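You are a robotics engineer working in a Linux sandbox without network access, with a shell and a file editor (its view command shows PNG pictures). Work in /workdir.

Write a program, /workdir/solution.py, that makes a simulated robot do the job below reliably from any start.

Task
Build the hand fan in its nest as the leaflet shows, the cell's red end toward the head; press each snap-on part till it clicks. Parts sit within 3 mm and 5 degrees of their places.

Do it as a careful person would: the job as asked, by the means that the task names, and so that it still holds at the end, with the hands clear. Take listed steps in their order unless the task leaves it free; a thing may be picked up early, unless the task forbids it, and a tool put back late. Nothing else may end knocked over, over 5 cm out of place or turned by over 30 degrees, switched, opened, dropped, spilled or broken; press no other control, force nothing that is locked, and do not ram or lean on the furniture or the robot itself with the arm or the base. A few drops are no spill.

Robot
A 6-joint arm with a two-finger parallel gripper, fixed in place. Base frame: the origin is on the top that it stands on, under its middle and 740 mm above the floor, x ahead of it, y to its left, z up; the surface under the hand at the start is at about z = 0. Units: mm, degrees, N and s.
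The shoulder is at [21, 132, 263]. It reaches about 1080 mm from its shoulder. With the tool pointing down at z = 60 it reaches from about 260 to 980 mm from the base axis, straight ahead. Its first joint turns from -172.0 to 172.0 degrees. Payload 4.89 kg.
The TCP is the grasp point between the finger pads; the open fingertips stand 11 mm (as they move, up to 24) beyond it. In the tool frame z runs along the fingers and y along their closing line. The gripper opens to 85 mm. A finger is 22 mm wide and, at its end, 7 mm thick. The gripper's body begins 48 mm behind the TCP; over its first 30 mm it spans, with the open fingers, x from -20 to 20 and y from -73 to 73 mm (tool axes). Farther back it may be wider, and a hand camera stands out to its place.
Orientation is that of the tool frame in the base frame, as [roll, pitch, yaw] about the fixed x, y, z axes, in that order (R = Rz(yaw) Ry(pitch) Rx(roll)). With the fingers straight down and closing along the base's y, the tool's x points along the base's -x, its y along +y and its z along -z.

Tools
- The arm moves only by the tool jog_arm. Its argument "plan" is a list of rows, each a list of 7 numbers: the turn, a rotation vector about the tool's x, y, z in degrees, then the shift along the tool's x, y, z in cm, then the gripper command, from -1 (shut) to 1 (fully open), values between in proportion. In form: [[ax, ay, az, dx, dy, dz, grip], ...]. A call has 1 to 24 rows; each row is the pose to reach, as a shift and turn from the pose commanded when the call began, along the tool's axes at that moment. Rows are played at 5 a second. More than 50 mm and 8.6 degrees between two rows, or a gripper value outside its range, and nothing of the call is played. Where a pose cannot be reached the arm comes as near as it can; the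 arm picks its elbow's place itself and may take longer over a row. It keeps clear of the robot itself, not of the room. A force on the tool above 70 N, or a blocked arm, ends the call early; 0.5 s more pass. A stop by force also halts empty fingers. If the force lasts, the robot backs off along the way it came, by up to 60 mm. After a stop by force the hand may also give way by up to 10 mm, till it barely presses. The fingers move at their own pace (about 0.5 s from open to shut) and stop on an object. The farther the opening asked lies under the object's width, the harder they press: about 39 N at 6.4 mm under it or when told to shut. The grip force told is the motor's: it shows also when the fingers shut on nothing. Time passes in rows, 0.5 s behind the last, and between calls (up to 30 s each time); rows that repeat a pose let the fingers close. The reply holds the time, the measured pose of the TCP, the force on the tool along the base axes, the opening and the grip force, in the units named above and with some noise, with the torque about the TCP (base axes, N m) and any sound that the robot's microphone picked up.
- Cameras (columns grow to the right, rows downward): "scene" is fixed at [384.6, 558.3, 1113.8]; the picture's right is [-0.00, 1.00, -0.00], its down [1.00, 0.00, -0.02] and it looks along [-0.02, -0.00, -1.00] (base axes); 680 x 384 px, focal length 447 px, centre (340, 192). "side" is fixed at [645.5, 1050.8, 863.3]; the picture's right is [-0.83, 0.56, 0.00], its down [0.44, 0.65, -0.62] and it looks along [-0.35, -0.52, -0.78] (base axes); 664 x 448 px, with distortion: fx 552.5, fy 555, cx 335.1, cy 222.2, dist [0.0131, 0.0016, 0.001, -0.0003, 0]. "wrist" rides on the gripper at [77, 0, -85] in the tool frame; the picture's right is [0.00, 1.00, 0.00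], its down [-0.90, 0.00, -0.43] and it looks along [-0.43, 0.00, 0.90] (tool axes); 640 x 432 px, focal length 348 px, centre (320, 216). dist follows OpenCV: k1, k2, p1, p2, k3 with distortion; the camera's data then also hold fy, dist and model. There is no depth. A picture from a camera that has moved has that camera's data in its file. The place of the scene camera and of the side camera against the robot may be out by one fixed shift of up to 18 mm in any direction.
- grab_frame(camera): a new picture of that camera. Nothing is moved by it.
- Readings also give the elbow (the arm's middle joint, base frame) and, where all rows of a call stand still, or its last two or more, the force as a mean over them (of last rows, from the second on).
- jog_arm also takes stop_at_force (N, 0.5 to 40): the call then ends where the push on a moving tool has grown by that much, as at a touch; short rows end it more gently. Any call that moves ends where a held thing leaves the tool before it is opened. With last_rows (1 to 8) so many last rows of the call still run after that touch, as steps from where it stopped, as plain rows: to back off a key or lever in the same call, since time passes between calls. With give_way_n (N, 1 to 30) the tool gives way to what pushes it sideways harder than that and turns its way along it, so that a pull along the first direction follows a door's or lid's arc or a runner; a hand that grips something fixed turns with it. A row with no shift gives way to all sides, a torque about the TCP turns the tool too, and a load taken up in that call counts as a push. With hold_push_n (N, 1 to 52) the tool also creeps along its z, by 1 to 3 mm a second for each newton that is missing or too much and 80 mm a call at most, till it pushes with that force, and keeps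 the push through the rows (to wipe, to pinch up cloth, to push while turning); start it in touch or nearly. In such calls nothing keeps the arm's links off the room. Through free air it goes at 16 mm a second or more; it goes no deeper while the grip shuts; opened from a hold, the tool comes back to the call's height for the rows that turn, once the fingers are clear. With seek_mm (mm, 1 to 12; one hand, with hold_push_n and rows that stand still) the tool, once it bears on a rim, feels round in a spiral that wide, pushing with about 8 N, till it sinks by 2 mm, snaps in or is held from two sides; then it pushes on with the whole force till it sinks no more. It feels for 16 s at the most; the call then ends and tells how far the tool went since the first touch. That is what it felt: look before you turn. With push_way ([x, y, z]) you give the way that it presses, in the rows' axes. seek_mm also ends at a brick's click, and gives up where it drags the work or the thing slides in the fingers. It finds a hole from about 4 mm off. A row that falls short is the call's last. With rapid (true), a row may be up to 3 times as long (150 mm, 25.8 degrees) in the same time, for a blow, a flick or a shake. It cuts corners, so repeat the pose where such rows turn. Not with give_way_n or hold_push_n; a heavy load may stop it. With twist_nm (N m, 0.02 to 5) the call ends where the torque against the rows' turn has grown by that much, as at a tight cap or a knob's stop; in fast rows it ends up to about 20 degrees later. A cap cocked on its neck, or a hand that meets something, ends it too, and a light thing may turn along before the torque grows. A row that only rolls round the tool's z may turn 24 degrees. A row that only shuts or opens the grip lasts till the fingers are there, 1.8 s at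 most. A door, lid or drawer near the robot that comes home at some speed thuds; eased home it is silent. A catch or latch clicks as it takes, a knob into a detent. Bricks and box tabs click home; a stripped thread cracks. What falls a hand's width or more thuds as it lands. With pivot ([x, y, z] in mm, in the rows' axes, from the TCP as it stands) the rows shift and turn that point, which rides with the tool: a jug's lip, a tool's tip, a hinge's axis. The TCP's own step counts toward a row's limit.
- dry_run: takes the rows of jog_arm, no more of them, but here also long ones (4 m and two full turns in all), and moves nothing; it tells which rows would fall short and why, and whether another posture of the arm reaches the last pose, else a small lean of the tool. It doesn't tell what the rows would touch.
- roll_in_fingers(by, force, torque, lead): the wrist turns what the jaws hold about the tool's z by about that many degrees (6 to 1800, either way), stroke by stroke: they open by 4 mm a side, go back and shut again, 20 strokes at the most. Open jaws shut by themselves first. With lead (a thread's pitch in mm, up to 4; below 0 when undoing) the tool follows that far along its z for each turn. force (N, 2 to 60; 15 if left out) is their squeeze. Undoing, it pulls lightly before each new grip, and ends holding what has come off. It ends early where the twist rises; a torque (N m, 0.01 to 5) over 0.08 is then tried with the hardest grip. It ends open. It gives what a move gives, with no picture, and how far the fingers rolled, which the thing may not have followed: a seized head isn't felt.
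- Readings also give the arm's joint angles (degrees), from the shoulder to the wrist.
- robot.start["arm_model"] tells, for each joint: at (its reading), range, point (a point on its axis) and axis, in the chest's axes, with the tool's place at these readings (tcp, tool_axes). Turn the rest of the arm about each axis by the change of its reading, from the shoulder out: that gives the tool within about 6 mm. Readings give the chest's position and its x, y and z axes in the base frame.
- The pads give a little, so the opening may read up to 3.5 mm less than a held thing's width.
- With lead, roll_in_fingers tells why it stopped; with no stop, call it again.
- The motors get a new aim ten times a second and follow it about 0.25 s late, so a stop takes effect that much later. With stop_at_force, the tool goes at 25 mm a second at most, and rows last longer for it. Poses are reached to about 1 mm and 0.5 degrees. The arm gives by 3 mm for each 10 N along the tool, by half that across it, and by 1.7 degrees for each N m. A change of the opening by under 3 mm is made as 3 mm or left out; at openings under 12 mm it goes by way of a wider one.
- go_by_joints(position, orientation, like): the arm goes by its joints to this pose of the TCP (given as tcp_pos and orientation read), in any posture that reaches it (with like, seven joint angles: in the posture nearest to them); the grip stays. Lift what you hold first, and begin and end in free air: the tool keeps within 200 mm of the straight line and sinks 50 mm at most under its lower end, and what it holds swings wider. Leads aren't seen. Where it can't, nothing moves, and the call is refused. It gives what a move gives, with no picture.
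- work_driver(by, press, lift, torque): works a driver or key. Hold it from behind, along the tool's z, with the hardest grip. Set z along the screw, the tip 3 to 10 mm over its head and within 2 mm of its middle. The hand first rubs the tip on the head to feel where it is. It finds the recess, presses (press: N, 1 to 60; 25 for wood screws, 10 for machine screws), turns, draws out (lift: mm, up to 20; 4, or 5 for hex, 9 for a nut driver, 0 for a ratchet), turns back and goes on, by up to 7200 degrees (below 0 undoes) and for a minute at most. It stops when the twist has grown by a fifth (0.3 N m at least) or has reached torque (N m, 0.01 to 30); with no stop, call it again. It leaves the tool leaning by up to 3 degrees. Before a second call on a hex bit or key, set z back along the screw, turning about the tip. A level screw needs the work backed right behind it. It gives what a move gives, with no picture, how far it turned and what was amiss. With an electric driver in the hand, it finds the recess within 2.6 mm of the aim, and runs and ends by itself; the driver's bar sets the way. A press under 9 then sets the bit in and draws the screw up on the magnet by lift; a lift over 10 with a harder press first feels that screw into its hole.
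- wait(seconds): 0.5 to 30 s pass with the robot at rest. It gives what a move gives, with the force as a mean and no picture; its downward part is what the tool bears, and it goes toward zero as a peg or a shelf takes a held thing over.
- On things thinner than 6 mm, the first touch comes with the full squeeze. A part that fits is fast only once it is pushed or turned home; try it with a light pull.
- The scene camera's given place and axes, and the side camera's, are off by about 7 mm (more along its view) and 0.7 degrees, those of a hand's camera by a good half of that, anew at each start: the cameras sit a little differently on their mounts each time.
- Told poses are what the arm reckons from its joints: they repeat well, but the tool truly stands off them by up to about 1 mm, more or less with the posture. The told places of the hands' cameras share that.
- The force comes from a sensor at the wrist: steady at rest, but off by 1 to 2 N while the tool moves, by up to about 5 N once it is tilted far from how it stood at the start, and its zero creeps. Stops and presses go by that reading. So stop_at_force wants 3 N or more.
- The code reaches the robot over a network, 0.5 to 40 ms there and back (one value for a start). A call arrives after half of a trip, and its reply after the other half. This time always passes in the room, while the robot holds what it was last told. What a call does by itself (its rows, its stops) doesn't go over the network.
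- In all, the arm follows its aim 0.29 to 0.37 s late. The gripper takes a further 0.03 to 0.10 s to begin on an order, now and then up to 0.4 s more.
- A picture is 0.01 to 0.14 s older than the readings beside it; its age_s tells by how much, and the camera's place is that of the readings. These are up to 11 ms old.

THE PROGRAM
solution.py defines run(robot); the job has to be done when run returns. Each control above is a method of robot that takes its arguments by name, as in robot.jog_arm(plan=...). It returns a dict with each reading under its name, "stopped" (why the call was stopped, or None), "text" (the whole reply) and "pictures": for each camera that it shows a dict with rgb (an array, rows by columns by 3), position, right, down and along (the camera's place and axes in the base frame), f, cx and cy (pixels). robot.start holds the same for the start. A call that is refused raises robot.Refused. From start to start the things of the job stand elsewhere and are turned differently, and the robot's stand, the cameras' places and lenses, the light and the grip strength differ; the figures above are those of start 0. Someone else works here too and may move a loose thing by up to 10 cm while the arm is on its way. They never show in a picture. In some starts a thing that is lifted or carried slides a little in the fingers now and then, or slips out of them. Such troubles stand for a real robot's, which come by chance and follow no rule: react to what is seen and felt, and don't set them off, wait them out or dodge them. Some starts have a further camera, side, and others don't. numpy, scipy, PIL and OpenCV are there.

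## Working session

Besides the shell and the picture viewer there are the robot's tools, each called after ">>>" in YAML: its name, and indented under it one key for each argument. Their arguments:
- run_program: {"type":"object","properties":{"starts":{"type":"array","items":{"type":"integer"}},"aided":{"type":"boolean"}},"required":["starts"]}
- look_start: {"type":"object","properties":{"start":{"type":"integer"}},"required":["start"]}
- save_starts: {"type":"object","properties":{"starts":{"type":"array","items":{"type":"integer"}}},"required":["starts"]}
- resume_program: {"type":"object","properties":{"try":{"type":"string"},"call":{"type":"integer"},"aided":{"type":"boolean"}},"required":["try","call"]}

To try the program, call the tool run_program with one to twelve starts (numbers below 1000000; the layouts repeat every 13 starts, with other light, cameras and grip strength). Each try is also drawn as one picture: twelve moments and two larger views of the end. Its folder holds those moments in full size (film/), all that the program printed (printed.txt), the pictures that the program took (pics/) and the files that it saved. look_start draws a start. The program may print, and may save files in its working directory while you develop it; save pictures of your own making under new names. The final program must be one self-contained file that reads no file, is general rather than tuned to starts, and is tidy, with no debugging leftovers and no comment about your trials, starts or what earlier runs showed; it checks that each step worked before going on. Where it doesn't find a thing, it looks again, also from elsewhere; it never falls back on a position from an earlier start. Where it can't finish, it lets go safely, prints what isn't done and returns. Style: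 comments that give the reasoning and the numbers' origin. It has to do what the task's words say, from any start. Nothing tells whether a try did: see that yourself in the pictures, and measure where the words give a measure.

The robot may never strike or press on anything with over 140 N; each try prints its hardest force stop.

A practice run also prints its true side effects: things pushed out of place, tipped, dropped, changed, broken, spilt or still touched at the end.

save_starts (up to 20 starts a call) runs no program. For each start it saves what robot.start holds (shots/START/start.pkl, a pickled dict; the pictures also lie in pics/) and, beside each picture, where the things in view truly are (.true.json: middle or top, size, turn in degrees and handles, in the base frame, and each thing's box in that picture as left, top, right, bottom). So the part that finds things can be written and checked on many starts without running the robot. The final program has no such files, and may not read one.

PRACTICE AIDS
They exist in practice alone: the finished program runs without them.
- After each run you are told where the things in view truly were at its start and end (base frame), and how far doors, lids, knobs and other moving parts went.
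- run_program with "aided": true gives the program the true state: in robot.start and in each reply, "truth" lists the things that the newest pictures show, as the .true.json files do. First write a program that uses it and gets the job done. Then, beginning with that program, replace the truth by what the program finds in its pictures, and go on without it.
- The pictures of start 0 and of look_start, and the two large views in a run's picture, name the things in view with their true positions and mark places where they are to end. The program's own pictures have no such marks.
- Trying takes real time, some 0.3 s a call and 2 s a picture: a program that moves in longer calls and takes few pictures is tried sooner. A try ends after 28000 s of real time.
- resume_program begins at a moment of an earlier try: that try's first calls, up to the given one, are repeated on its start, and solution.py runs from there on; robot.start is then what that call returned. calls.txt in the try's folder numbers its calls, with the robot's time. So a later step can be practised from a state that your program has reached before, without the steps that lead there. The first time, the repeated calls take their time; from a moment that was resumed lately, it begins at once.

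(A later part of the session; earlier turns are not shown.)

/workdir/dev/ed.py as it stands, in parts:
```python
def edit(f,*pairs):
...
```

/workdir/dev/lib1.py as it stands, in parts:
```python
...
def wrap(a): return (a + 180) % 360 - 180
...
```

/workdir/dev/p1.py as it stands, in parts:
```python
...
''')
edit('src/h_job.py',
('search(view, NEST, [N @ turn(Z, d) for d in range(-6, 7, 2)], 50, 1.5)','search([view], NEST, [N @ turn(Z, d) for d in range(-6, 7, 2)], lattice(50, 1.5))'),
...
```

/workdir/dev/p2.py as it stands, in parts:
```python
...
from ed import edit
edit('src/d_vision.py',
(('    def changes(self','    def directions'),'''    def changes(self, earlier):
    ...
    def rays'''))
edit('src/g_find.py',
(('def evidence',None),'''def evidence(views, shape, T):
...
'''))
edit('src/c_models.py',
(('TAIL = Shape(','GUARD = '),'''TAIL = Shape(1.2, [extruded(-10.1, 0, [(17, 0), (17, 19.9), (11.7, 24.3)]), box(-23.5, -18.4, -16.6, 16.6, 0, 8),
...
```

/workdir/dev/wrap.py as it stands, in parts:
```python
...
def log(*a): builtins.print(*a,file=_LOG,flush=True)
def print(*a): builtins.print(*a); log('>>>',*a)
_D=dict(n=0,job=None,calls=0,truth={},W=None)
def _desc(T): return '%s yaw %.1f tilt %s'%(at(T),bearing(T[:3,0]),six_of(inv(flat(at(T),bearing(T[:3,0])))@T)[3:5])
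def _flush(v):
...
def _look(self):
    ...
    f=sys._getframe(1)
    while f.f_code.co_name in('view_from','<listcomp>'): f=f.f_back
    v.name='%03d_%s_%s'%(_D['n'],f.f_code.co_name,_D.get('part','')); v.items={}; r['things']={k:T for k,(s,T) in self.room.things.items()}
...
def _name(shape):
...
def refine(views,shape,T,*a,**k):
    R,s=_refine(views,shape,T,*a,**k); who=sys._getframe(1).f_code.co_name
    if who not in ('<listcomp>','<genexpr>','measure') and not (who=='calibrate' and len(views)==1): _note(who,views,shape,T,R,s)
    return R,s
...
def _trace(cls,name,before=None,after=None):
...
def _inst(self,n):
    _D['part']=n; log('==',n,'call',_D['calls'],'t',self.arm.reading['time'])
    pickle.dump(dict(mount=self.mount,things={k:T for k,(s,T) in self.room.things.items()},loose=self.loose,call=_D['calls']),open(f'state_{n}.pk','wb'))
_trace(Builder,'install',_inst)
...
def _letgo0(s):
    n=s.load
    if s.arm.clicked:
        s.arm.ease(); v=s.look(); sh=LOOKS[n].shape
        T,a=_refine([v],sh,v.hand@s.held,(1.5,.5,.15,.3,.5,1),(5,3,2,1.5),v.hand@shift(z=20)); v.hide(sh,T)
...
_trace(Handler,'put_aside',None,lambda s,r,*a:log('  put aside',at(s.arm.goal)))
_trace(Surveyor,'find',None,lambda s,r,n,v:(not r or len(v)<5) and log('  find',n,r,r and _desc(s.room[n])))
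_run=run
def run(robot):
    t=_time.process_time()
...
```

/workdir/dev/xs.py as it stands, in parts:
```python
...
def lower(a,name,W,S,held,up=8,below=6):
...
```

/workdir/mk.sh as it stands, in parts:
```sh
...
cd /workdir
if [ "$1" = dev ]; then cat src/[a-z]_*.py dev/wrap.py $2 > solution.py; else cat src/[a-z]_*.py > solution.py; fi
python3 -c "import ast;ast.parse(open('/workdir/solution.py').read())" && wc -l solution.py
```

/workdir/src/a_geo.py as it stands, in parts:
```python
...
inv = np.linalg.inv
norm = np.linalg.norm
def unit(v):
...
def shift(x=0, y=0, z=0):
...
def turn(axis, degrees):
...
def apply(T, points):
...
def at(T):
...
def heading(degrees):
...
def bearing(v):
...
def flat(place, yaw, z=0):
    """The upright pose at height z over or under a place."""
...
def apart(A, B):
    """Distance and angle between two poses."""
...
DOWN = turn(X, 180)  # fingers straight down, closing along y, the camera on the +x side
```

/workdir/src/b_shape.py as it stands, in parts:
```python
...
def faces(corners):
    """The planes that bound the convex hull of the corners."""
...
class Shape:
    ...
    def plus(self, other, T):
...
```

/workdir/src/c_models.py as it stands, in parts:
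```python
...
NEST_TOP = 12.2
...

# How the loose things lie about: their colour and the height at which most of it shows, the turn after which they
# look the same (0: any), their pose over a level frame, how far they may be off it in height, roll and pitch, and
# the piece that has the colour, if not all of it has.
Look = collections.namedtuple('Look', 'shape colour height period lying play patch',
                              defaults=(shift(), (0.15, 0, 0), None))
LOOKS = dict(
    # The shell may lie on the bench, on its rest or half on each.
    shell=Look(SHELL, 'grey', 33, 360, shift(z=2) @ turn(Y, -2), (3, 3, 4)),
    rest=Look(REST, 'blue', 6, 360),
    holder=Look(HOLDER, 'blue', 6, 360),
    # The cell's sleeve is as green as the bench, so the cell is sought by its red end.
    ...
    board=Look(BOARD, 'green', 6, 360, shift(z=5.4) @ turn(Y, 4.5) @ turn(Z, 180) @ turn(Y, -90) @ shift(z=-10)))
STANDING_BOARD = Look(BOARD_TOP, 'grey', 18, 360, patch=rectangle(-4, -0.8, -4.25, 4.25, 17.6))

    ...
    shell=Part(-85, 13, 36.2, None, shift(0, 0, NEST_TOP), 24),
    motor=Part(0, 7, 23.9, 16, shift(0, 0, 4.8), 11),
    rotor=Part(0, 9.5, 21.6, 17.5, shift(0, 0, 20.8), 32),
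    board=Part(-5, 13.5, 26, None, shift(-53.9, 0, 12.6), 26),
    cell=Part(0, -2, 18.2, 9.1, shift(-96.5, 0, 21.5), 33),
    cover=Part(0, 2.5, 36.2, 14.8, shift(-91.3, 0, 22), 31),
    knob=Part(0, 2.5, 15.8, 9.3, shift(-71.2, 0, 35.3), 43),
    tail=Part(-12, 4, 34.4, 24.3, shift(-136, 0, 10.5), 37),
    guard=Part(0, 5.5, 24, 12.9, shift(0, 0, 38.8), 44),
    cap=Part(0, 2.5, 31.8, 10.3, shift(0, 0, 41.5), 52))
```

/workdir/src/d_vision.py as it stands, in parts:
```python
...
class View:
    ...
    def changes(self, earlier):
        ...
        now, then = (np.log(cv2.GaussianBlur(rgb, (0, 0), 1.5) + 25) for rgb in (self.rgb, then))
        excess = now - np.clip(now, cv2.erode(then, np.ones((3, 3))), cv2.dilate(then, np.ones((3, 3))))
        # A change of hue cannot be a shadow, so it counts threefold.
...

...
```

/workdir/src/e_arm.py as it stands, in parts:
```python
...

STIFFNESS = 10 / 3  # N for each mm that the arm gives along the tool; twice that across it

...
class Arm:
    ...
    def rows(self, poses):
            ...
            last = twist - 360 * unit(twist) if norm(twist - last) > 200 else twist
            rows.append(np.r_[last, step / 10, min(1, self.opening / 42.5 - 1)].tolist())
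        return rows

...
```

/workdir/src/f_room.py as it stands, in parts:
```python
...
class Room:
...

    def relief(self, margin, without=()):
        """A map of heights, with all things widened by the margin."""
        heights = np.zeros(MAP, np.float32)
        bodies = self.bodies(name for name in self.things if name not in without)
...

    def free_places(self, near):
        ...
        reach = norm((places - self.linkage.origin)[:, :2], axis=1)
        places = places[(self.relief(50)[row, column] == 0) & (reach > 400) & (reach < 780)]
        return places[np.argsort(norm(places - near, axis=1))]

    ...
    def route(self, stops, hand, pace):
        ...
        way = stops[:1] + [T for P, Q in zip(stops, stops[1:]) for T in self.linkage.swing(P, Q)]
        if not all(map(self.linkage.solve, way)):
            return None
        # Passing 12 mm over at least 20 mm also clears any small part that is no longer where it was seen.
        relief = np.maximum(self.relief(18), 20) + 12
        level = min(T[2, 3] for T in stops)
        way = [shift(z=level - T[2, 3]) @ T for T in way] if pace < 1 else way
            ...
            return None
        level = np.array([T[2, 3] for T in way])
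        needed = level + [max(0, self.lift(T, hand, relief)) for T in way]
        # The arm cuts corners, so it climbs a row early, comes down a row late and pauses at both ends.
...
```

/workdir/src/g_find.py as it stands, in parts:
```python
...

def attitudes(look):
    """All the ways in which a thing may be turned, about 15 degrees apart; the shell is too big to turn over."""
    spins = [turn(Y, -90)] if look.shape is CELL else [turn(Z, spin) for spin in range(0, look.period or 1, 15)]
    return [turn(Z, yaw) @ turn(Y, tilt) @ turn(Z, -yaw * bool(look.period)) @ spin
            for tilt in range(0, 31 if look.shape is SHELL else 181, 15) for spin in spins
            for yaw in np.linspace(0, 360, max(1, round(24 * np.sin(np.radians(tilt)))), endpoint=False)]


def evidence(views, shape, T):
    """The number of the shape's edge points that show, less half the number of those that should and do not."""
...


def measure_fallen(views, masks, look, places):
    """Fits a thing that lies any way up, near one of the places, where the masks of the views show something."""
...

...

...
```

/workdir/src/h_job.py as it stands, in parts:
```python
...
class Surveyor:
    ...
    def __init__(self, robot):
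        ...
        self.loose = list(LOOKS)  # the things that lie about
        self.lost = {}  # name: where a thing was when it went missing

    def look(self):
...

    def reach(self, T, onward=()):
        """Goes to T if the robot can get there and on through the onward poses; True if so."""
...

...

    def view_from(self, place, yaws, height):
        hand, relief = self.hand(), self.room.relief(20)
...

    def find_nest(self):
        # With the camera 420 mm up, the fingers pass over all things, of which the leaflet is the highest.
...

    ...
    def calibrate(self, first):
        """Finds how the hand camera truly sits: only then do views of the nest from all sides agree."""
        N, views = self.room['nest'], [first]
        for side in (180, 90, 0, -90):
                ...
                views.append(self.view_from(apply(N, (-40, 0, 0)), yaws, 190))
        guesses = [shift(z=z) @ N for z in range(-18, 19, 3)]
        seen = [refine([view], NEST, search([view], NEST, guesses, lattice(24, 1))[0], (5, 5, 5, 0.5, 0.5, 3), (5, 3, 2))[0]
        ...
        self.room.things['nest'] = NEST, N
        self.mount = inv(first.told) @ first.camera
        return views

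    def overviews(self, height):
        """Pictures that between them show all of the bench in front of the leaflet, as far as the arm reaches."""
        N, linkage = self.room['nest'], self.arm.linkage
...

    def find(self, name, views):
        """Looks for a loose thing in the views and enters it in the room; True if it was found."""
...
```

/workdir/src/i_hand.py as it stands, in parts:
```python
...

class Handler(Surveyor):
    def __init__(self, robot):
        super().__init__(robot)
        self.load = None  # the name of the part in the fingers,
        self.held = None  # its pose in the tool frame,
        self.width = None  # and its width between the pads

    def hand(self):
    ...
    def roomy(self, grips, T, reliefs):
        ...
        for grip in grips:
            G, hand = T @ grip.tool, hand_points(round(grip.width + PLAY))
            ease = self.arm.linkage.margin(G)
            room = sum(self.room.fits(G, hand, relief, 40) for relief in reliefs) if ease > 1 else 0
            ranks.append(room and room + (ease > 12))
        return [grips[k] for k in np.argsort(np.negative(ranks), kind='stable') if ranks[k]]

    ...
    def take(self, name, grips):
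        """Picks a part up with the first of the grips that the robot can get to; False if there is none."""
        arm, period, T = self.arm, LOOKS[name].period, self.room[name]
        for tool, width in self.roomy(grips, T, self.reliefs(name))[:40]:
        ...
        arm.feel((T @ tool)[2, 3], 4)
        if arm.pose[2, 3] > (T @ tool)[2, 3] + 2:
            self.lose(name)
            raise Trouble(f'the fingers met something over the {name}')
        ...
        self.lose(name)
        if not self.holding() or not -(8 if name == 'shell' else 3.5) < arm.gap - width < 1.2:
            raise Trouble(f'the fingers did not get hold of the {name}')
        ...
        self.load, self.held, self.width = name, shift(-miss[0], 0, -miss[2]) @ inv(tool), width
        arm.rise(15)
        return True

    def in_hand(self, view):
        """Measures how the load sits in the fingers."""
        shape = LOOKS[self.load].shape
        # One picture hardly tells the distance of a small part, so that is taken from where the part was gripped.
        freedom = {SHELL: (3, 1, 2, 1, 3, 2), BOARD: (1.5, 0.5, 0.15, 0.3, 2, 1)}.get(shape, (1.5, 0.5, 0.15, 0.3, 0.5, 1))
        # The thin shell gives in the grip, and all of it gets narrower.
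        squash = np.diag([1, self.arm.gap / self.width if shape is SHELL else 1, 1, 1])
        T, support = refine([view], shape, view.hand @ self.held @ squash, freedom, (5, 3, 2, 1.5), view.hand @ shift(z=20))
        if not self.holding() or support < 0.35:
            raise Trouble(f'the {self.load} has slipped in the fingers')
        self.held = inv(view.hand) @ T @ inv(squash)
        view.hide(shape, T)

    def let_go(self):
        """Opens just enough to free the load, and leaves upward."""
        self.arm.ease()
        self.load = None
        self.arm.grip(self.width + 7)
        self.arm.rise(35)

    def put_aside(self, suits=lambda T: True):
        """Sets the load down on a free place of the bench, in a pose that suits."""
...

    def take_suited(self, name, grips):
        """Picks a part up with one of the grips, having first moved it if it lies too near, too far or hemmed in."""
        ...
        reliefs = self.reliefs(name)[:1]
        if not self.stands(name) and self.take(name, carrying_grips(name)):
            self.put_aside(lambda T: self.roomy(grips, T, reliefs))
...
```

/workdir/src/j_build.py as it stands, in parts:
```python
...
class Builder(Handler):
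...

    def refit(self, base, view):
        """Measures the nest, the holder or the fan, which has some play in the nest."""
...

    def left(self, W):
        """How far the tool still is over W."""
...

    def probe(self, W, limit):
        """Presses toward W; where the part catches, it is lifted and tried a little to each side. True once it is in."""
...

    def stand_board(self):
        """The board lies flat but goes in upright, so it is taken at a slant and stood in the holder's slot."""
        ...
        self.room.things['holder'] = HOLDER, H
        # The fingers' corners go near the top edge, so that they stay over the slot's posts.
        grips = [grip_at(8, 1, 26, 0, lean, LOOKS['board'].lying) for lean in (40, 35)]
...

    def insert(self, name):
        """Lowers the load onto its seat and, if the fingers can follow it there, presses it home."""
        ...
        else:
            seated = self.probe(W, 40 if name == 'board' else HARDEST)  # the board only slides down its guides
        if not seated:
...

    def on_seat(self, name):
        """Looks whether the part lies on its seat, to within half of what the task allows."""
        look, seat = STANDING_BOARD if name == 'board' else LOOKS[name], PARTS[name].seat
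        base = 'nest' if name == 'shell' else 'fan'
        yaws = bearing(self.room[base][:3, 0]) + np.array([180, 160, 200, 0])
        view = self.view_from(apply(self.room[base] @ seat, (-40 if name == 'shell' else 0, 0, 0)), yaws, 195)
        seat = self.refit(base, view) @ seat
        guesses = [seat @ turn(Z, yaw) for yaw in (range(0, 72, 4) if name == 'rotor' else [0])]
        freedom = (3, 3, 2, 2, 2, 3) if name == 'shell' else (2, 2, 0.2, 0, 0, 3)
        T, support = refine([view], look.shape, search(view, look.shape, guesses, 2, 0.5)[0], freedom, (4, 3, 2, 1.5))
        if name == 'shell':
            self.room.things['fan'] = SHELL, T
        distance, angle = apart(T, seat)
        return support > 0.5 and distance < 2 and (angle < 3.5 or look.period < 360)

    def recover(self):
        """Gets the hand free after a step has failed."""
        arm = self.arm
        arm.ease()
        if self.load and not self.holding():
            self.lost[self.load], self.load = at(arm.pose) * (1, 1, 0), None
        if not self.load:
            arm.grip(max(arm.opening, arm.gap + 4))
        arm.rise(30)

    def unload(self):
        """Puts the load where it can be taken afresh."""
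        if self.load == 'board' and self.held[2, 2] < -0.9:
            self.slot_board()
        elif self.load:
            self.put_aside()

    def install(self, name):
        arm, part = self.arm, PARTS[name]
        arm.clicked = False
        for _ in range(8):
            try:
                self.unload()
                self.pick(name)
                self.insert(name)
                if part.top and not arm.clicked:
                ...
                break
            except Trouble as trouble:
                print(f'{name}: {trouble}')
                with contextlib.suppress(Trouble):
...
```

View /workdir/dev/m1.png

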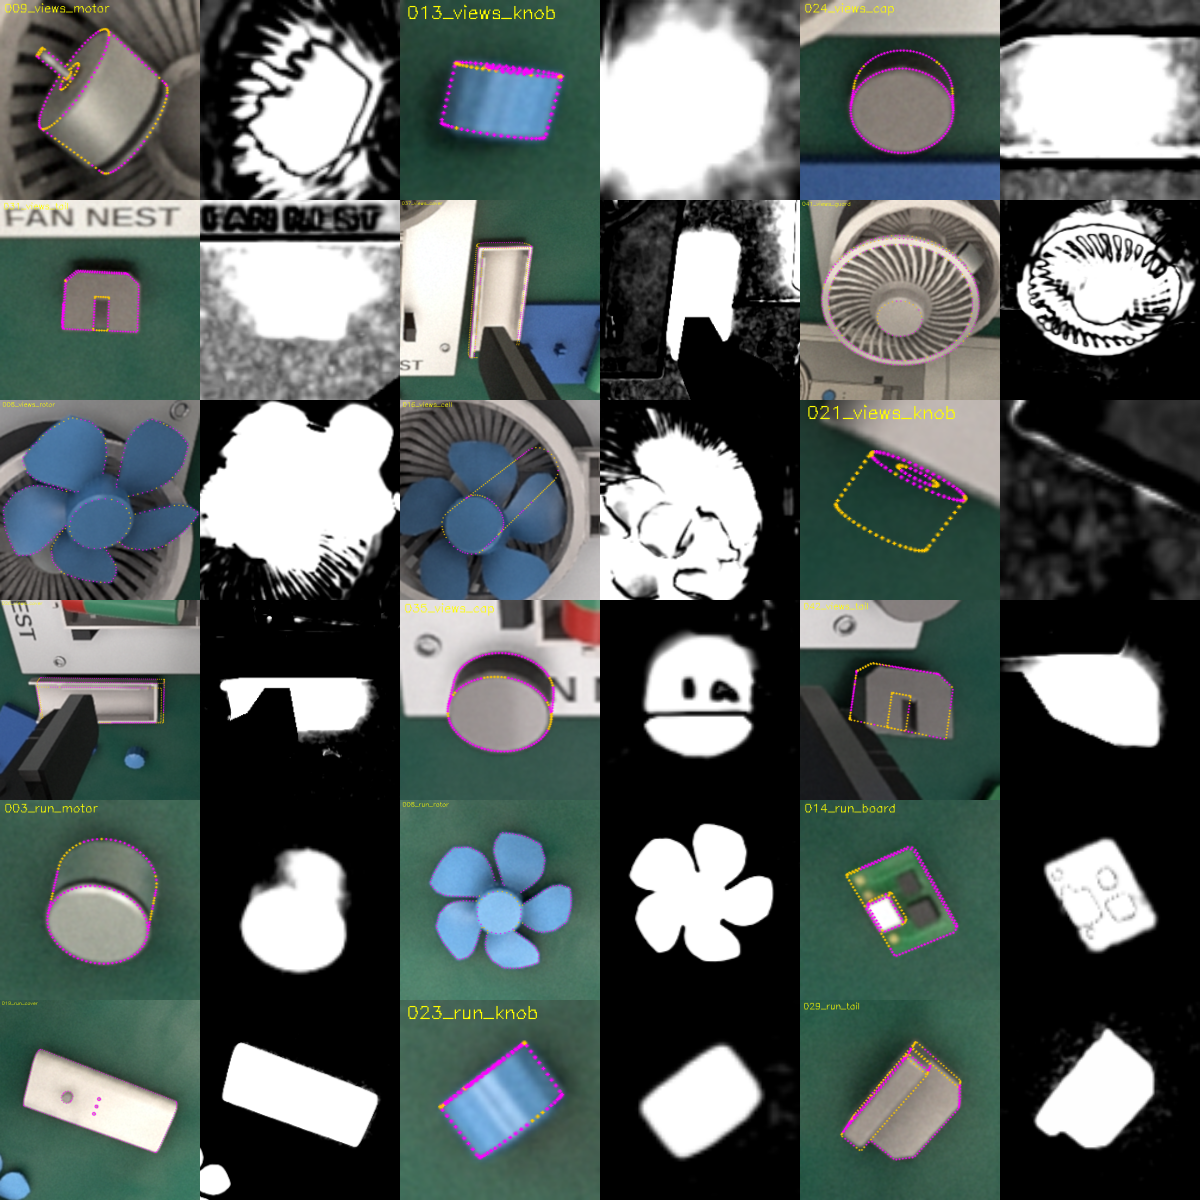

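```bash
cd /workdir && cat > dev/p3.py <<'E'
import sys; sys.path.insert(0,'/workdir/dev')
from ed import edit
edit('src/d_vision.py',
('''        excess = now - np.clip''','''        now -= np.median(now - then, axis=(0, 1))  # the exposure varies
        excess = now - np.clip'''))
edit('src/c_models.py',
(('# How the loose things lie','LOOKS = '),'''# How the loose things lie about: their colour and the height at which most of it shows, the turn after which they
# look the same (0: any), their pose over a level frame, how far they may be off it in height, roll and pitch, the
# piece that has the colour, if not all of it has, and how far they can tip over when they fall.
Look = collections.namedtuple('Look', 'shape colour height period lying play patch tumble',
                              defaults=(shift(), (0.15, 0, 0), None, 180))
'''),
('(3, 3, 4)),','(3, 3, 4), tumble=30),'),
("Look(REST, 'blue', 6, 360)","Look(REST, 'blue', 6, 360, tumble=0)"),
("Look(HOLDER, 'blue', 6, 360)","Look(HOLDER, 'blue', 6, 360, tumble=0)"),
("STANDING_BOARD =","BOARD_ON_BACK = shift(z=0.8) @ turn(Y, 90) @ shift(z=-10)\nSTANDING_BOARD ="),
('shift(0, 0, 4.8)','shift(0, 0, 4.5)'),('shift(0, 0, 20.8)','shift(0, 0, 21)'),('shift(-53.9, 0, 12.6)','shift(-53.9, 0, 12.9)'),
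('cover=Part(0, 2.5, 36.2, 14.8, shift(-91.3, 0, 22), 31)','cover=Part(0, 3.5, 36.2, 14.8, shift(-90.9, 0, 22.3), 31)'),
('shift(-71.2, 0, 35.3)','shift(-70.8, 0, 36.4)'),('shift(-136, 0, 10.5)','shift(-135.8, 0, 11)'),('shift(0, 0, 38.8)','shift(0, 0, 39.1)'),('shift(0, 0, 41.5)','shift(0, 0, 42.1)'))
s=open('/workdir/src/c_models.py').read()
open('/workdir/src/c_models.py','w').write(s+'''

def all_round(z, width):
    return [(shift(z=z) @ turn(Z, yaw), width) for yaw in range(0, 180, 15)]


# Where a part that has fallen can be pinched: poses whose y axis runs from pad to pad, and the width there.
PINCHES = dict(
    shell=[(shift(x, 0, 20), 36.2) for x in (-85, -70, -105)],
    motor=all_round(8, 23.9) + all_round(13, 23.9),
    rotor=all_round(14, 21.6) + all_round(6, 66),
    board=[(shift(z=z), 26) for z in (10, 4, 16)] + [(shift(z=10) @ turn(X, 90), 19.8)],
    cell=[(shift(x) @ turn(X, roll), 18.2) for x in (0, -15, 15) for roll in (0, 20, -20)],
    cover=[(shift(x, 0, 7), 36.2) for x in (0, -25, 30)] + [(shift(-10, 0, 7.4) @ turn(X, 90), 14.8)],
    knob=all_round(4.7, 15.8),
    tail=[(shift(-5, 0, 10), 34.4), (shift(-17, 0, 4), 33.2), (shift(-11.75, 0, 4) @ turn(Z, 90), 23.5)],
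    guard=all_round(9, 24) + all_round(2.4, 80.4),
    cap=all_round(5.2, 31.8))
''')
edit('src/g_find.py',
(('def attitudes','def evidence'),'''def attitudes(look):
    """All the ways in which a thing may be turned, 15 degrees apart, or 12 mm at the ends of a long thing."""
    step = min(15, int(700 / look.shape.radius))
    spins = [turn(Y, -90)] if look.shape is CELL else [turn(Z, spin) for spin in range(0, look.period or 1, step)]
    return [turn(Z, yaw) @ turn(Y, tilt) @ spin for tilt in range(0, look.tumble + 1, step) for spin in spins
            for yaw in np.linspace(0, 360, max(1, round(360 / step * np.sin(np.radians(tilt)))), endpoint=False)]


'''),
(('def measure_fallen',None),'''def measure_fallen(views, masks, look, places, anchor):
    """Fits a thing that may lie any way up, with its anchor point at that of the places which the masks show best."""
    shape, places = look.shape, places.reshape(-1, 3)
    size = shape.radius * views[0].focal[0] / views[0].camera[2, 3]  # in pixels
    votes = np.zeros(len(places))
    for view, mask in zip(views, masks):
        pixels = view.project(places)
        columns, rows = pixels[view.inside(pixels)].round().astype(int).T
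        votes[view.inside(pixels)] += cv2.GaussianBlur(mask.astype(np.float32), (0, 0), size / 3)[rows, columns] ** 0.5
    if votes.max() < 0.2 * len(views):
        return shift(), 0
    guesses = [pose(places[votes.argmax()]) @ R @ pose(-anchor) for R in attitudes(look)]
    step = 1.5 + shape.radius / 25
    guesses = search(views, shape, guesses, lattice(5 * step, step, 6 * step), 1 + size / 25)[:60]
    freedom = (5, 5, 5, 10 * (shape is not CELL), 10, 10 * bool(look.period))

    def best(guesses):
        guesses = search(views, shape, guesses, lattice(4, 1, 4), 1 + size / 60)[:30]
        fits = [refine(views, shape, T, freedom, (7, 5, 3, 2, 1.5), T @ pose(shape.middle)) for T in guesses]
        return max(fits, key=lambda fit: evidence(views, shape, fit[0]))[0]

    # Many a part has nearly the same outline when it is turned over or end for end.
    T = best(guesses)
    T = best([T] + [shift(z=z) @ T @ pose(shape.middle) @ turn(axis, 180) @ pose(-shape.middle)
                    for axis in (X, Y, Z) for z in (-5, 0, 5)])
    return refine(views, shape, T, freedom, (2, 1.5), T @ pose(shape.middle))
'''))
edit('src/f_room.py',
('''        heights = np.zeros(MAP, np.float32)''','''        heights = np.full(MAP, -1, np.float32)  # the fingertips may brush the bare bench'''),
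('self.relief(50)[row, column] == 0','self.relief(50)[row, column] < 0'),
('''    def relief(self''','''    def beside_nest(self, place):
        """How far a place is from the nest's plate."""
        plate, point = NEST.bodies[0], apply(inv(self['nest']), place)
        return norm((point - np.clip(point, plate.min(0), plate.max(0)))[:2])

    def relief(self'''),
(('        level = min(T[2, 3] for T in stops)','        needed = level +'),'''        level = np.array([T[2, 3] for T in way])
'''),
('''        if not all(map(self.linkage.solve, way)):
            return None
        # Passing''','''        if pace < 1:  # a load is kept low
            way = [shift(z=min(stop[2, 3] for stop in stops) - T[2, 3]) @ T for T in way]
        if not all(map(self.linkage.solve, way)):
            return None
        # Passing'''))
edit('src/h_job.py',
('''        self.lost = {}  # name: where a thing was when it went missing
''','''        self.looks = dict(LOOKS)  # how each of them lies now
        self.lost = {}  # name: where a thing was when it went missing
        self.stations = []  # the tool poses from which the nest is watched,
        self.earlier = {}  # and the views from there after the last step that worked, by the station's number
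'''),
(('    def reach(self','    def view_from'),'''    def reach(self, T, onward=(), via=()):
        """Goes to T, by way of via if it can, if the robot can get there and on through the onward poses."""
        hand, here, linkage = self.hand(), self.arm.goal, self.arm.linkage
        for stops in ([here, *via, T], [here, T], [here, linkage.at_ease(here), linkage.at_ease(T), T]):
            rows = all(map(linkage.solve, stops)) and self.room.route(stops, hand, self.pace())
            if rows and self.arm.accepts([*rows, *onward]):
                self.arm.follow(rows)
                return True
        return False

    def go(self, *targets, via=lambda T: ()):
        """Goes to the first of the poses that the robot can get to, and gives its number."""
        for number, T in enumerate(targets):
            if self.reach(T, via=via(T)):
                return number
        raise Trouble('no way leads there')

'''),
('''    def find_nest(self):''','''    def views_round(self, place, yaw, height):
        """Yields views of a place from one side after the other, as far as the arm gets there."""
        self.arm.opening = WIDEST
        for side in (180, 90, 270, 0):
            with contextlib.suppress(Trouble):
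                yield self.view_from(place, yaw + side + np.array([0, 20, -20]), height)

    def watch_nest(self):
        self.arm.opening = WIDEST
        views = {number: self.look() for number, T in self.stations if self.reach(T)}
        self.stations.reverse()  # the next round begins where this one ended
        return views

    def find_nest(self):'''),
(("        N, views = self.room['nest'], [first]","        guesses = [shift(z=z) @ N"),'''        N = self.room['nest']
        views = [first, *self.views_round(apply(N, (-50, 0, 0)), bearing(N[:3, 0]), 200)]
'''),
('''        self.mount = inv(first.told) @ first.camera
''','''        self.mount = inv(first.told) @ first.camera
        self.earlier = dict(enumerate(views[1:]))
        self.stations = sorted(((number, view.hand) for number, view in self.earlier.items()),
                               key=lambda station: self.arm.linkage.solve(station[1])[0][5])
'''),
(('    def find(self, name, views):',None),'''    def lookalikes(self, name):
        """The bodies of the known things whose colour could be taken for this thing's."""
        alike = [other for other, look in LOOKS.items() if other in ('shell', 'cell') or look.colour == LOOKS[name].colour]
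        return self.room.bodies(['leaflet', 'nest', 'fan', *alike])

    def patches(self, name, views):
        """Scores and level poses of the best four patches on the bench that have about the thing's colour and size."""
        look, found = LOOKS[name], []
        for score, F in candidates(mosaic(views, look.colour, look.height, self.lookalikes(name)), look):
            x, y, _ = apply(inv(self.room['nest']), at(F))
            if -480 < x < 250 and abs(y) < 620:
                found.append((score, shift(z=self.room.floor(at(F)) * (look.tumble > 90)) @ F))
        return found[:4]

    def enter(self, name, T, look=None):
        self.looks[name] = look or LOOKS[name]
        self.room.things[name] = LOOKS[name].shape, T
        self.lost.pop(name, None)

    def lose(self, name):
        self.lost[name] = at(self.room.things.pop(name)[1]) * (1, 1, 0)

    def find_all(self, names, views):
        """Looks for things that lie as they usually do, the larger ones first."""
        for name in names:
            self.room.things.pop(name, None)
        for name in names:
            fits = [(score, *identify(views, LOOKS[name], F)) for score, F in self.patches(name, views)]
            score, T, support = max(fits, key=lambda fit: fit[0] * fit[2], default=(0, None, 0))
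            if score * support > 0.2:
                self.enter(name, T)

    def survey(self):
        view = self.find_nest()
        self.find_leaflet(view)
        views = self.calibrate(view)
        self.find_leaflet(view)
        self.find_all(self.loose, views + self.overviews(360))

    def on_bench(self, name, views):
        """Yields fits for the patches in the views, each made from three sides close by."""
        look = LOOKS[name]
        anchor = look.shape.middle if look.patch is None else look.patch.mean(0)
        for _, F in self.patches(name, views)[:3]:
            place = apply(F @ look.lying, anchor)
            yaw, height = bearing(place - self.arm.linkage.origin), 160 + look.shape.radius
            close = list(itertools.islice(self.views_round(place, yaw, height), 3))
            if close:
                masks = [view.colours[look.colour] * ~view.silhouette(self.lookalikes(name)) for view in close]
                yield measure_fallen(close, masks, look, place + lattice(21, 3, 9), anchor)

    def in_nest(self, name):
        """Yields a fit for what is new on the nest and the fan. Pale on pale, a part shows only as a change."""
        views = {number: view for number, view in self.watch_nest().items() if number in self.earlier}
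        masks = [view.changes(self.earlier[number]) for number, view in views.items()]
        for view, mask in zip(views.values(), masks):
            view.keep(mask > 0.3)
        places = apply(self.room['nest'], list(itertools.product(range(-195, 70, 3), range(-75, 76, 3), range(10, 75, 3))))
        if views:
            yield measure_fallen(list(views.values()), masks, LOOKS[name], places, LOOKS[name].shape.middle)

    def sightings(self, name):
        """Yields fits for a missing thing: from around its last place, then from all over the bench."""
        place = self.lost.get(name)
        if place is not None:
            beside = self.room.beside_nest(place)
            if beside < 15:
                yield from self.in_nest(name)
            views = self.views_round(place, bearing(place - self.arm.linkage.origin), 330)
            yield from self.on_bench(name, list(itertools.islice(views, 3)))
            if 15 <= beside < 200:
                yield from self.in_nest(name)
        for height in (330, 260):
            views = self.overviews(height)
            self.find_all([other for other in self.loose if other != name and self.looks[other] is LOOKS[other]], views)
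            yield from self.on_bench(name, views)

    def locate(self, name):
        """Makes sure that the room has the thing, and notes how it lies."""
        if name in self.room.things:
            return
        look, fits = LOOKS[name], [(None, 0)]
        for fit in self.sightings(name):
            fits.append(fit)
            # Right fits show half of their edges or more, false ones up to 0.4.
            if fit[1] > 0.5:
                break
        T, support = max(fits, key=lambda fit: fit[1])
        if support < 0.38:
            raise Missing(f'the {name} is nowhere to be seen')
        F = T @ inv(look.lying)
        level = flat(at(F), bearing(F[:3, 0]), self.room.floor(at(F)) * (look.tumble > 0))
        distance, angle = apart(F, level)
        if distance < 3 and angle < 8:
            self.enter(name, level @ look.lying)
        else:
            lying = inv(flat(apply(T, look.shape.middle), 0)) @ T
            self.enter(name, T, look._replace(colour=None, period=360, lying=lying, play=(0.5, 1, 1)))

    def fallen(self, name):
        return self.looks[name].colour is None

    def stands(self, name):
        """Whether this is the board, standing in the holder's slot."""
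        return self.looks[name] is STANDING_BOARD

    def sight(self, name, view, radius, swivel):
        """Measures a loose thing anew from close by."""
        look, T = self.looks[name], self.room[name]
        if self.stands(name):
            # It leans in the slot by a few degrees.
            H = self.sight('holder', view, radius, 3)
            foot = min((H @ slot for slot in SLOTS), key=lambda foot: apart(foot, T)[1])
            T = search([view], look.shape, [foot @ turn(Y, pitch) for pitch in range(-8, 9, 2)], lattice(0, 1))[0]
            T, support = refine([view], look.shape, T, (0.2, 2, 0.1, 0, 5, 2), (4, 3, 2, 1.5))
        else:
            if name == 'holder' and 'cell' in self.room.things:
                view.hide(*self.room.things['cell'])
            T, support = measure([view], look, T, radius, swivel)
            if name in ('board', 'cover') and not self.fallen(name):
                # From far above, their two ends look much the same.
                other, better = measure([view], look, end_for_end(look, T), 4, 3)
                if better > max(0.6, support + 0.1):
                    self.enter(name, other)
                    raise Trouble(f'the {name} lies the other way round')
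        if support < 0.3 if self.fallen(name) else support < 0.4 or view.tint(coloured(look, T), look.colour) < 0.3:
            self.lose(name)
            raise Trouble(f'the {name} is no longer where it was seen')
        self.enter(name, T, look)
        return T
'''))
edit('src/e_arm.py',
('''STIFFNESS = 10''','''class Missing(Exception):
    """The job cannot go on."""


WIDEST = 85  # the gripper's full opening
STIFFNESS = 10'''),
('min(1, self.opening / 42.5 - 1)','min(1, 2 * self.opening / WIDEST - 1)'))
edit('src/i_hand.py',
('''class Handler(''','''def fallen_grips(name, T):
    """Grips for a part at any pose T, first those that come from its upper side, for they can set it upright."""
    look, ranked = LOOKS[name], []
    solids = [faces(body) for body in look.shape.bodies]
    for P, width in PINCHES[name]:
        across = (T @ P)[:3, 1]
        if abs(across[2]) > 0.5:
            continue
        ahead = unit(np.cross(across, Z))
        F = inv(T) @ pose(at(T @ P), np.c_[ahead, across, np.cross(ahead, across)])
        hand = hand_points(min(WIDEST, round(width + PLAY)))
        for depth, yaw, lean in itertools.product((6, 3.5, 1.5), (0, 180), range(-60, 41, 10)):
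            tool = F @ grip_at(0, -depth, width, yaw, lean).tool
            # On their way down, neither the fingers nor the palm may meet the part itself.
            points = np.vstack([apply(tool, hand) + height * T[2, :3] for height in (0, 6, 12, 18)])
            points = points[norm(points - look.shape.middle, axis=1) < look.shape.radius + 2]
            if not any(((points @ planes[:, :3].T + planes[:, 3]).max(1) < 1).any() for planes in solids):
                slant = np.degrees(np.arccos(np.clip(-(look.lying @ tool)[2, 2], -1, 1)))
                rank = max(slant, 20) + 0.3 * abs(lean) + 60 * abs(across[2]) + 40 / depth + width / 4
                ranked.append((rank, Grip(tool, width)))
    return [grip for _, grip in sorted(ranked, key=lambda item: item[0])]


def postures(name, held, width):
    """Poses over a level frame in which to let go of a part that is held askew, best first.

    The hand cannot lean far enough to set every part upright, and need not: a part that is let go with its middle
    over its underside tips onto that. Failing this, it is left on its side, to be taken again.
    """
    look, hand, ranked = LOOKS[name], hand_points(min(WIDEST, round(width + 7))), []
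    for lean, roll in itertools.product(range(-70, 46, 5), range(-30, 31, 10)):
        W = turn(Y, lean) @ turn(X, roll) @ DOWN
        corners, middle = apply(W @ held, look.shape.corners), apply(W @ held, look.shape.middle)
        lowest = corners[corners[:, 2].argmin()]
        rise = max(-lowest[2], 0.5 - apply(W, hand)[:, 2].min())
        up = (W @ held @ inv(look.lying))[:3, 2]
        tilt = np.degrees(np.arccos(min(1, up[2])))
        rights_itself = tilt < 10 or tilt < 90 and (lowest - middle)[:2] @ unit(up[:2]) > 1
        rank = middle[2] + rise + 2 * (lowest[2] + rise) + (tilt / 20 if rights_itself else 100 + abs(tilt - 90) / 2)
        ranked.append((rank, shift(-middle[0], -middle[1], rise) @ W @ held))
    return [S for _, S in sorted(ranked, key=lambda item: item[0])[:40:3]]


class Handler('''),
('''        self.width = None  # and its width between the pads
''','''        self.width = None  # its width between the pads,
        self.askew = False  # and whether it had fallen or has slid, so that it has to be set down before it is fitted
        self.failed = []  # tool poses at which the fingers met something or got no hold
'''),
('''            G, hand = T @ grip.tool, hand_points(round(grip.width + PLAY))
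            ease = self.arm.linkage.margin(G)
            room = sum(self.room.fits(G, hand, relief, 40) for relief in reliefs) if ease > 1 else 0
            ranks.append(room and room + (ease > 12))
''','''            G, hand = T @ grip.tool, hand_points(min(WIDEST, round(grip.width + PLAY)))
            ease = self.arm.linkage.margin(G)
            room = sum(self.room.fits(G, hand, relief, 40) for relief in reliefs) if ease > 1 else 0
            fresh = not any(np.less(apart(G, other), (4, 15)).all() for other in self.failed)
            ranks.append(room and room + (ease > 12) + 3 * fresh)
'''),
('''        arm, period, T = self.arm, LOOKS[name].period, self.room[name]''','''        arm, period, T = self.arm, self.looks[name].period, self.room[name]'''),
('''        if arm.pose[2, 3] > (T @ tool)[2, 3] + 2:
''','''        self.failed.append(T @ tool)
        if arm.pose[2, 3] > (T @ tool)[2, 3] + 2:
'''),
(('''        if not self.holding() or not -(8''','''        arm.rise(15)'''),'''        # The thin shell gives by 5 mm in the grip, the pads by up to 3.5 mm.
        expected = -(8 if name == 'shell' else 3.5) < arm.gap - width < 1.2
        if not self.holding() or not (expected or self.fallen(name)):
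            raise Trouble(f'the fingers did not get hold of the {name}')
        self.failed.pop()
        # The pads centre the part between them, but leave it as it was along them.
        self.load, self.held, self.width = name, shift(-miss[0], 0, -miss[2]) @ inv(tool), max(width, arm.gap)
        self.askew = self.fallen(name)
'''),
(('    def in_hand(self','    def let_go'),'''    def in_hand(self, view):
        """Measures how the load sits in the fingers."""
        shape, pads = LOOKS[self.load].shape, view.hand @ shift(z=20)
        # The thin shell gives in the grip, and all of it gets narrower.
        squash = np.diag([1, self.arm.gap / self.width if shape is SHELL else 1, 1, 1])
        gripped = view.hand @ self.held @ squash
        # One picture hardly tells the distance of a small part, so that is taken from where the part was gripped.
        freedom = (3, 1, 2, 1, 3, 2) if shape is SHELL else (1.5, 0.5, 0.15, 0.3, 2 if shape is BOARD else 0.5, 1)
        T, support = refine([view], shape, gripped, freedom, (5, 3, 2, 1.5), pads)
        # For the same reason a slide can be seen, across the line of sight, but not measured well enough to fit by.
        sight = pads @ turn(Y, -36)
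        slides = [sight @ shift(x) @ turn(Y, pitch) @ inv(sight) @ gripped for x in range(-6, 7) for pitch in range(-12, 13, 2)]
        slid, better = refine([view], shape, search([view], shape, slides, lattice(0, 1), 1)[0], (1, 0.5, 0.15, 0.3, 2, 1),
                              (3, 2, 1.5), sight)
        self.askew = support < 0.35 or better > support + 0.12
        self.held = inv(view.hand) @ (slid if self.askew else T) @ inv(squash)
        if self.askew or not self.holding():
            raise Trouble(f'the {self.load} has slid in the fingers')
        view.hide(shape, T)

'''),
('''        self.load = None
        self.arm.grip(self.width + 7)''','''        self.lost[self.load], self.load = at(self.arm.goal @ self.held) * (1, 1, 0), None
        self.arm.grip(self.width + 7)'''),
(('    def put_aside(self','    def take_suited'),'''    def layings(self):
        """Yields poses of the load on free places of the bench, from one that is near by and little turned on."""
        look, origin, now = LOOKS[self.load], self.arm.linkage.origin, self.arm.goal
        relief, outline = self.room.relief(25), np.vstack([skin(body, 20) for body in look.shape.bodies])
        for S in postures(self.load, self.held, self.width) if self.askew else [look.lying]:
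            for place in self.room.free_places(at(now))[::2]:
                # Turned along with the arm at first, for then the hand leans the same way to the base as now.
                swing = bearing(place - origin) - bearing(at(now) - origin)
                swing += bearing(now[:3, 1]) - bearing((S @ inv(self.held))[:3, 1])
                for T in (flat(place, swing + yaw) @ S for yaw in sorted(range(-150, 181, 30), key=abs)):
                    column, row = cells(apply(T, outline)).T
                    if (relief[row, column] < 0).all():
                        yield T

    def put_aside(self, suits=lambda T: True):
        """Sets the load down on the bench, in a pose that suits."""
        name, arm, touched = self.load, self.arm, []
        hand, relief = hand_points(min(WIDEST, round(self.width + 7))), self.room.relief(25)
        for T in self.layings():
            W = T @ inv(self.held)
            if (all(norm(at(T) - place) > 50 for place in touched) and arm.linkage.margin(W) > 8
                    and self.room.fits(W, hand, relief, 40) and suits(T) and self.reach(shift(z=28) @ W, [W])):
                arm.feel(W[2, 3] - 10, 2)
                if arm.pose[2, 3] < W[2, 3] + 10:
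                    self.let_go()
                    if not self.askew:
                        self.enter(name, T)
                    return
                touched.append(at(T))
                arm.rise(20)
        raise Trouble(f'there is no room to set the {name} down')

'''),
('''        if not self.stands(name) and self.take(name, carrying_grips(name)):''','''        if self.looks[name] is LOOKS[name] and self.take(name, carrying_grips(name)):'''))
edit('src/j_build.py',
(('    def refit(self','    def left(self'),'''    def refit(self, base, views):
        """Measures the holder, the nest, or the fan, which lies level in the nest but has some play in it."""
        if base == 'holder':
            return self.sight(base, views[0], 5, 3)
        shape, T = self.room.things[base]
        # The camera's height is known no better than the tool's, so the height has some freedom in the fit.
        F, support = refine(views, shape, T, (1, 1, 0.4, 0.15, 0.15, 0.7), (5, 3, 2, 1.5))
        if support < 0.4:
            raise Trouble(f'the {base} is not where it should be')
        self.room.things[base] = shape, flat(at(F), bearing(F[:3, 0]), T[2, 3])
        return self.room[base]

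    def gate(self, T):
        """A pose beside the nest on the way to T, so that a load is not carried along over the open fan."""
        N = self.room['nest']
        side = apply(inv(N), at(self.arm.goal))[1]
        return [N @ shift(0, np.clip(side, -130, 130)) @ inv(N) @ T] if abs(side) > 60 else []

    def aim(self, base, seats, height):
        """Brings the load this high over a seat. Gives the tool pose that would seat it, from one picture of both."""
        seats = self.placings(base, seats, self.held, self.width)
        tools = [shift(z=height) @ self.room[base] @ seat @ inv(self.held) for seat in seats]
        seat = seats[self.go(*tools) if base == 'holder' else self.go(*tools, via=self.gate)]
        view = self.look()
        self.in_hand(view)
        return self.refit(base, [view]) @ seat @ inv(self.held)

'''),
(('    def probe(self','    def stand_board'),'''    def probe(self, base, W, limit):
        """Presses toward W; where the part catches, it is lifted and tried a little to each side. True once it is in."""
        arm = self.arm
        rings = [r * heading(a) for r in (0.6, 1.2) for a in (0, 180, 90, 270, 45, 225, 135, 315)]
        for number, offset in enumerate([0 * X] + rings):
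            aside = pose(self.room[base][:3, :3] @ offset) @ W
            if number:
                arm.settle(shift(z=self.left(W) + 2.5) @ aside)
            # A snap begins 1 mm over W, and rims catch from 4 mm up. If the part stops between the two wherever
            # it is tried, it sits lower in the fingers than it was taken to.
            slack = 2.5 if number < 5 else 4
            self.press(aside, limit, slack)
            if arm.clicked or self.left(W) < slack:
                return True
        return False

'''),
(('        # The fingers\' corners go near','    def insert('),'''        # The fingers' corners go near the top edge, so that they stay over the slot's posts. To get at the edges of
        # a board that lies on its back they have to brush the bench.
        lying, tips = (LOOKS['board'].lying, 1) if self.room['board'][2, 0] > 0 else (BOARD_ON_BACK, -0.5)
        grips = [grip_at(8, tips, 26, 0, lean, lying) for lean in (40, 35)]
        self.take_suited('board', [grip for grip in grips if self.placings('holder', SLOTS, inv(grip.tool), 26)])
        self.slot_board()

    def slot_board(self):
        W = self.aim('holder', SLOTS, 16)
        self.arm.settle(shift(z=10.5) @ W)
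        if not self.probe('holder', W, 4):
            raise Trouble('the board misses the slot of the holder')
        self.let_go()
        self.enter('board', W @ self.held, STANDING_BOARD)

    def pick(self, name):
        base = 'nest' if name == 'shell' else 'fan'
        self.take_suited(name, [grip for grip in upright_grips(name)
                                if self.placings(base, self.seats(name, inv(grip.tool)), inv(grip.tool), grip.width)])

'''),
("seated = self.probe(W, 40 if name == 'board' else HARDEST)  # the board only slides down its guides","# The board does not snap: it slides down its guides to the shell's floor.\n            seated = self.probe('fan', W, CATCH if name == 'board' else HARDEST)"),
(('    def on_seat(self','def run('),'''    def on_seat(self, name):
        """Looks whether a part that was let go or lost over the nest lies on its seat."""
        if name not in self.lost or self.room.beside_nest(self.lost[name]) > 0:
            return False
        look, views = STANDING_BOARD if name == 'board' else LOOKS[name], list(self.watch_nest().values())
        seat = self.refit('nest' if name == 'shell' else 'fan', views) @ PARTS[name].seat
        # Until it is pressed, the cell lies aslant on its spring contact, its middle 5 mm up.
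        rise, slant = (7, 12) if name == 'cell' else (2.5, 3.5)
        guesses = [seat @ shift(z=rise / 2) @ turn(Z, yaw) @ turn(Y, pitch)
                   for yaw in (range(0, 72, 4) if name == 'rotor' else [0]) for pitch in np.linspace(-slant, slant, 7)]
        T = search(views, look.shape, guesses, lattice(2, 1, rise / 2))[0]
        freedom = (2, 2, 2, 2 * (name != 'cell'), 2, 2 * bool(look.period))
        T, support = refine(views, look.shape, T, freedom, (3, 2, 1.5))
        # The task allows 3 mm and 5 degrees.
        error = inv(seat) @ T
        yaw = abs(bearing(error[:3, 0])) * (look.period == 360)
        if (support < 0.5 or norm(error[:2, 3]) > 2 or abs(error[2, 3]) > rise or yaw > 3.5
                or error[2, 2] < np.cos(np.radians(slant))):
            return False
        if name == 'shell':
            self.room.things['fan'] = SHELL, flat(at(T), bearing(T[:3, 0]), NEST_TOP)
        return True

    def recover(self):
        """Gets the hand free after a step has failed."""
        arm = self.arm
        arm.ease()
        if self.load and (arm.clicked or not self.holding()):
            self.let_go()
        else:
            if not self.load:
                arm.grip(max(arm.opening, arm.gap + 4))
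            arm.rise(30)

    def advance(self, name):
        """Does the next thing that the part needs; True once it is fitted."""
        if self.load:
            self.put_aside()
        elif self.arm.clicked:
            return True
        elif self.on_seat(name):
            if not PARTS[name].top:
                return True
            self.push_home(name)
        else:
            self.locate(name)
            T = self.room[name]
            # A board that lies flat on the bench can be stood up whichever face is on top.
            if name == 'board' and (self.looks[name] is LOOKS[name] or T[2, 0] < -0.98 and T[2, 3] < 3):
                self.stand_board()
            elif not self.fallen(name):
                self.pick(name)
                self.insert(name)
            elif not self.take(name, fallen_grips(name, T)):
                raise Missing(f'the hand cannot get at the {name} where it has fallen')
        return False

    def install(self, name):
        self.arm.clicked, self.failed = False, []
        for _ in range(30):
            try:
                if self.advance(name):
                    break
            except Trouble as trouble:
                print(f'{name}: {trouble}')
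                with contextlib.suppress(Trouble):
                    self.recover()
        else:
            raise Missing(f'the {name} could not be fitted')
        self.loose.remove(name)
        if name != 'shell':
            shape, T = self.room.things['fan']
            self.room.things['fan'] = shape.plus(BOARD_TOP if name == 'board' else LOOKS[name].shape, PARTS[name].seat), T
        with contextlib.suppress(Trouble):
            self.earlier = self.watch_nest()
            self.refit('fan', list(self.earlier.values()))

    def leave(self):
        """Ends with the hand empty and clear; a load that is left over is lowered till it bears."""
        with contextlib.suppress(Trouble):
            if self.load:
                self.put_aside()
        with contextlib.suppress(Trouble):
            if self.load:
                self.arm.feel(0, 3)
                self.let_go()
                self.arm.rise(60)


'''),
('''    except Trouble as trouble:
        print(f'Stopped''','''    except (Trouble, Missing) as trouble:
        print(f'Stopped'''))
edit('dev/wrap.py',
("_trace(Surveyor,'find',None,lambda s,r,n,v:(not r or len(v)<5) and log('  find',n,r,r and _desc(s.room[n])))",
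"""_trace(Surveyor,'find_all',None,lambda s,r,ns,v:log('  find_all missing',[n for n in ns if n not in s.room.things]))
_trace(Builder,'on_seat',None,lambda s,r,n:r and log('  on seat',n))
_mf=measure_fallen
def measure_fallen(views,masks,look,*a):
    t=_time.process_time(); T,s=_mf(views,masks,look,*a); C=apply(T,look.shape.corners); n=_name(look.shape).lower(); x=_D['truth'].get(n,{})
    log('  FALLEN',n,[v.name[:3] for v in views],'at',((C.min(0)+C.max(0))/2).round(1),'tilt %.0f'%np.degrees(np.arccos(np.clip(T[2,2],-1,1))),'sup %.2f'%s,'true',x.get('centre'),x.get('tilt'),'%.0fs'%(_time.process_time()-t))
    for v in views: v.items[n]=(look.shape,T); _flush(v)
    return T,s"""),
("not in ('<listcomp>','<genexpr>','measure')","not in ('<listcomp>','<genexpr>','measure','best','measure_fallen')"),
("in('view_from','<listcomp>')","in('view_from','<listcomp>','<dictcomp>','views_round','watch_nest')"),
("    if s.arm.clicked:\n        s.arm.ease()","    if s.arm.clicked and 0:\n        s.arm.ease()"),
("loose=self.loose,call","loose=self.loose,stations=self.stations,call"))
E
python3 dev/p3.py && ./mk.sh dev && python3 -c "
exec(open('dev/dv.py').read())
import time
for n,R in (('knob',turn(Y,90)),('knob',turn(Y,180)),('cover',turn(X,174)),('motor',turn(Y,143)),('tail',turn(Y,90)),('tail',turn(Y,-128)),('rotor',turn(Y,20)),('rotor',turn(Y,180)),('guard',turn(Y,180)),('cap',turn(Y,180)),('cap',turn(Y,90)),('cover',turn(X,90)),('shell',turn(Y,10)),('cell',turn(Y,8)),('board',turn(Y,50))):
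    t=time.time(); sh=LOOKS[n].shape; T=shift(z=-apply(R,sh.corners)[:,2].min())@R
    gs=[g for g in fallen_grips(n,T) if apply(T@g.tool,hand_points(min(85,round(g.width+14))))[:,2].min()>-1]
    if not gs: print(n,'none'); continue
    g=gs[0]; G=T@g.tool; S=postures(n,inv(g.tool),g.width)[0]; W=S@g.tool; ln=lambda W:np.degrees(np.arctan2(-W[2,0],-W[2,2]))
    print(n,'%.0f'%np.degrees(np.arccos(T[2,2])),len(gs),'w',g.width,'pick lean %.0f'%ln(G),'put lean %.0f roll %.0f'%(ln(W),np.degrees(np.arcsin(W[2,1]))),'tilt %.0f'%np.degrees(np.arccos((S@inv(LOOKS[n].lying))[2,2])),'drop %.1f'%apply(S,sh.corners)[:,2].min(),'%.1fs'%(time.time()-t))
"
```

```text
1844 solution.py
knob 90 154 w 15.8 pick lean -60 put lean 10 roll 0 tilt 20 drop 0.0 0.2s
knob 180 768 w 15.8 pick lean -60 put lean 20 roll 0 tilt 100 drop 0.0 0.3s
cover 174 198 w 36.2 pick lean -60 put lean 45 roll 0 tilt 75 drop 0.0 0.1s
motor 143 696 w 23.9 pick lean -60 put lean 45 roll 0 tilt 38 drop 0.7 0.4s
tail 90 132 w 33.2 pick lean -60 put lean 15 roll 0 tilt 15 drop 0.0 0.1s
tail 128 132 w 33.2 pick lean -60 put lean 30 roll 0 tilt 38 drop 3.7 0.1s
rotor 20 1210 w 21.6 pick lean 20 put lean -0 roll 0 tilt nan drop -0.0 0.8s
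rotor 180 792 w 66 pick lean -60 put lean 49 roll -21 tilt 72 drop -0.0 0.8s
guard 180 792 w 80.4 pick lean -60 put lean 49 roll 21 tilt 72 drop 0.0 0.7s
cap 180 792 w 31.8 pick lean -60 put lean 30 roll 0 tilt 90 drop 0.0 0.3s
cap 90 278 w 31.8 pick lean -60 put lean 20 roll 0 tilt 10 drop 0.4 0.1s
cover 90 66 w 14.8 pick lean -0 put lean -0 roll -30 tilt 60 drop -0.0 0.1s
shell 10 189 w 36.2 pick lean -0 put lean -15 roll 0 tilt 3 drop 0.0 1.3s
cell 8 550 w 18.2 pick lean 0 put lean -10 roll 0 tilt 2 drop 0.0 0.4s
board 50 176 w 26 pick lean -60 put lean 20 roll 0 tilt 65 drop -0.0 0.1s<string>:9: RuntimeWarning: invalid value encountered in arccos
```

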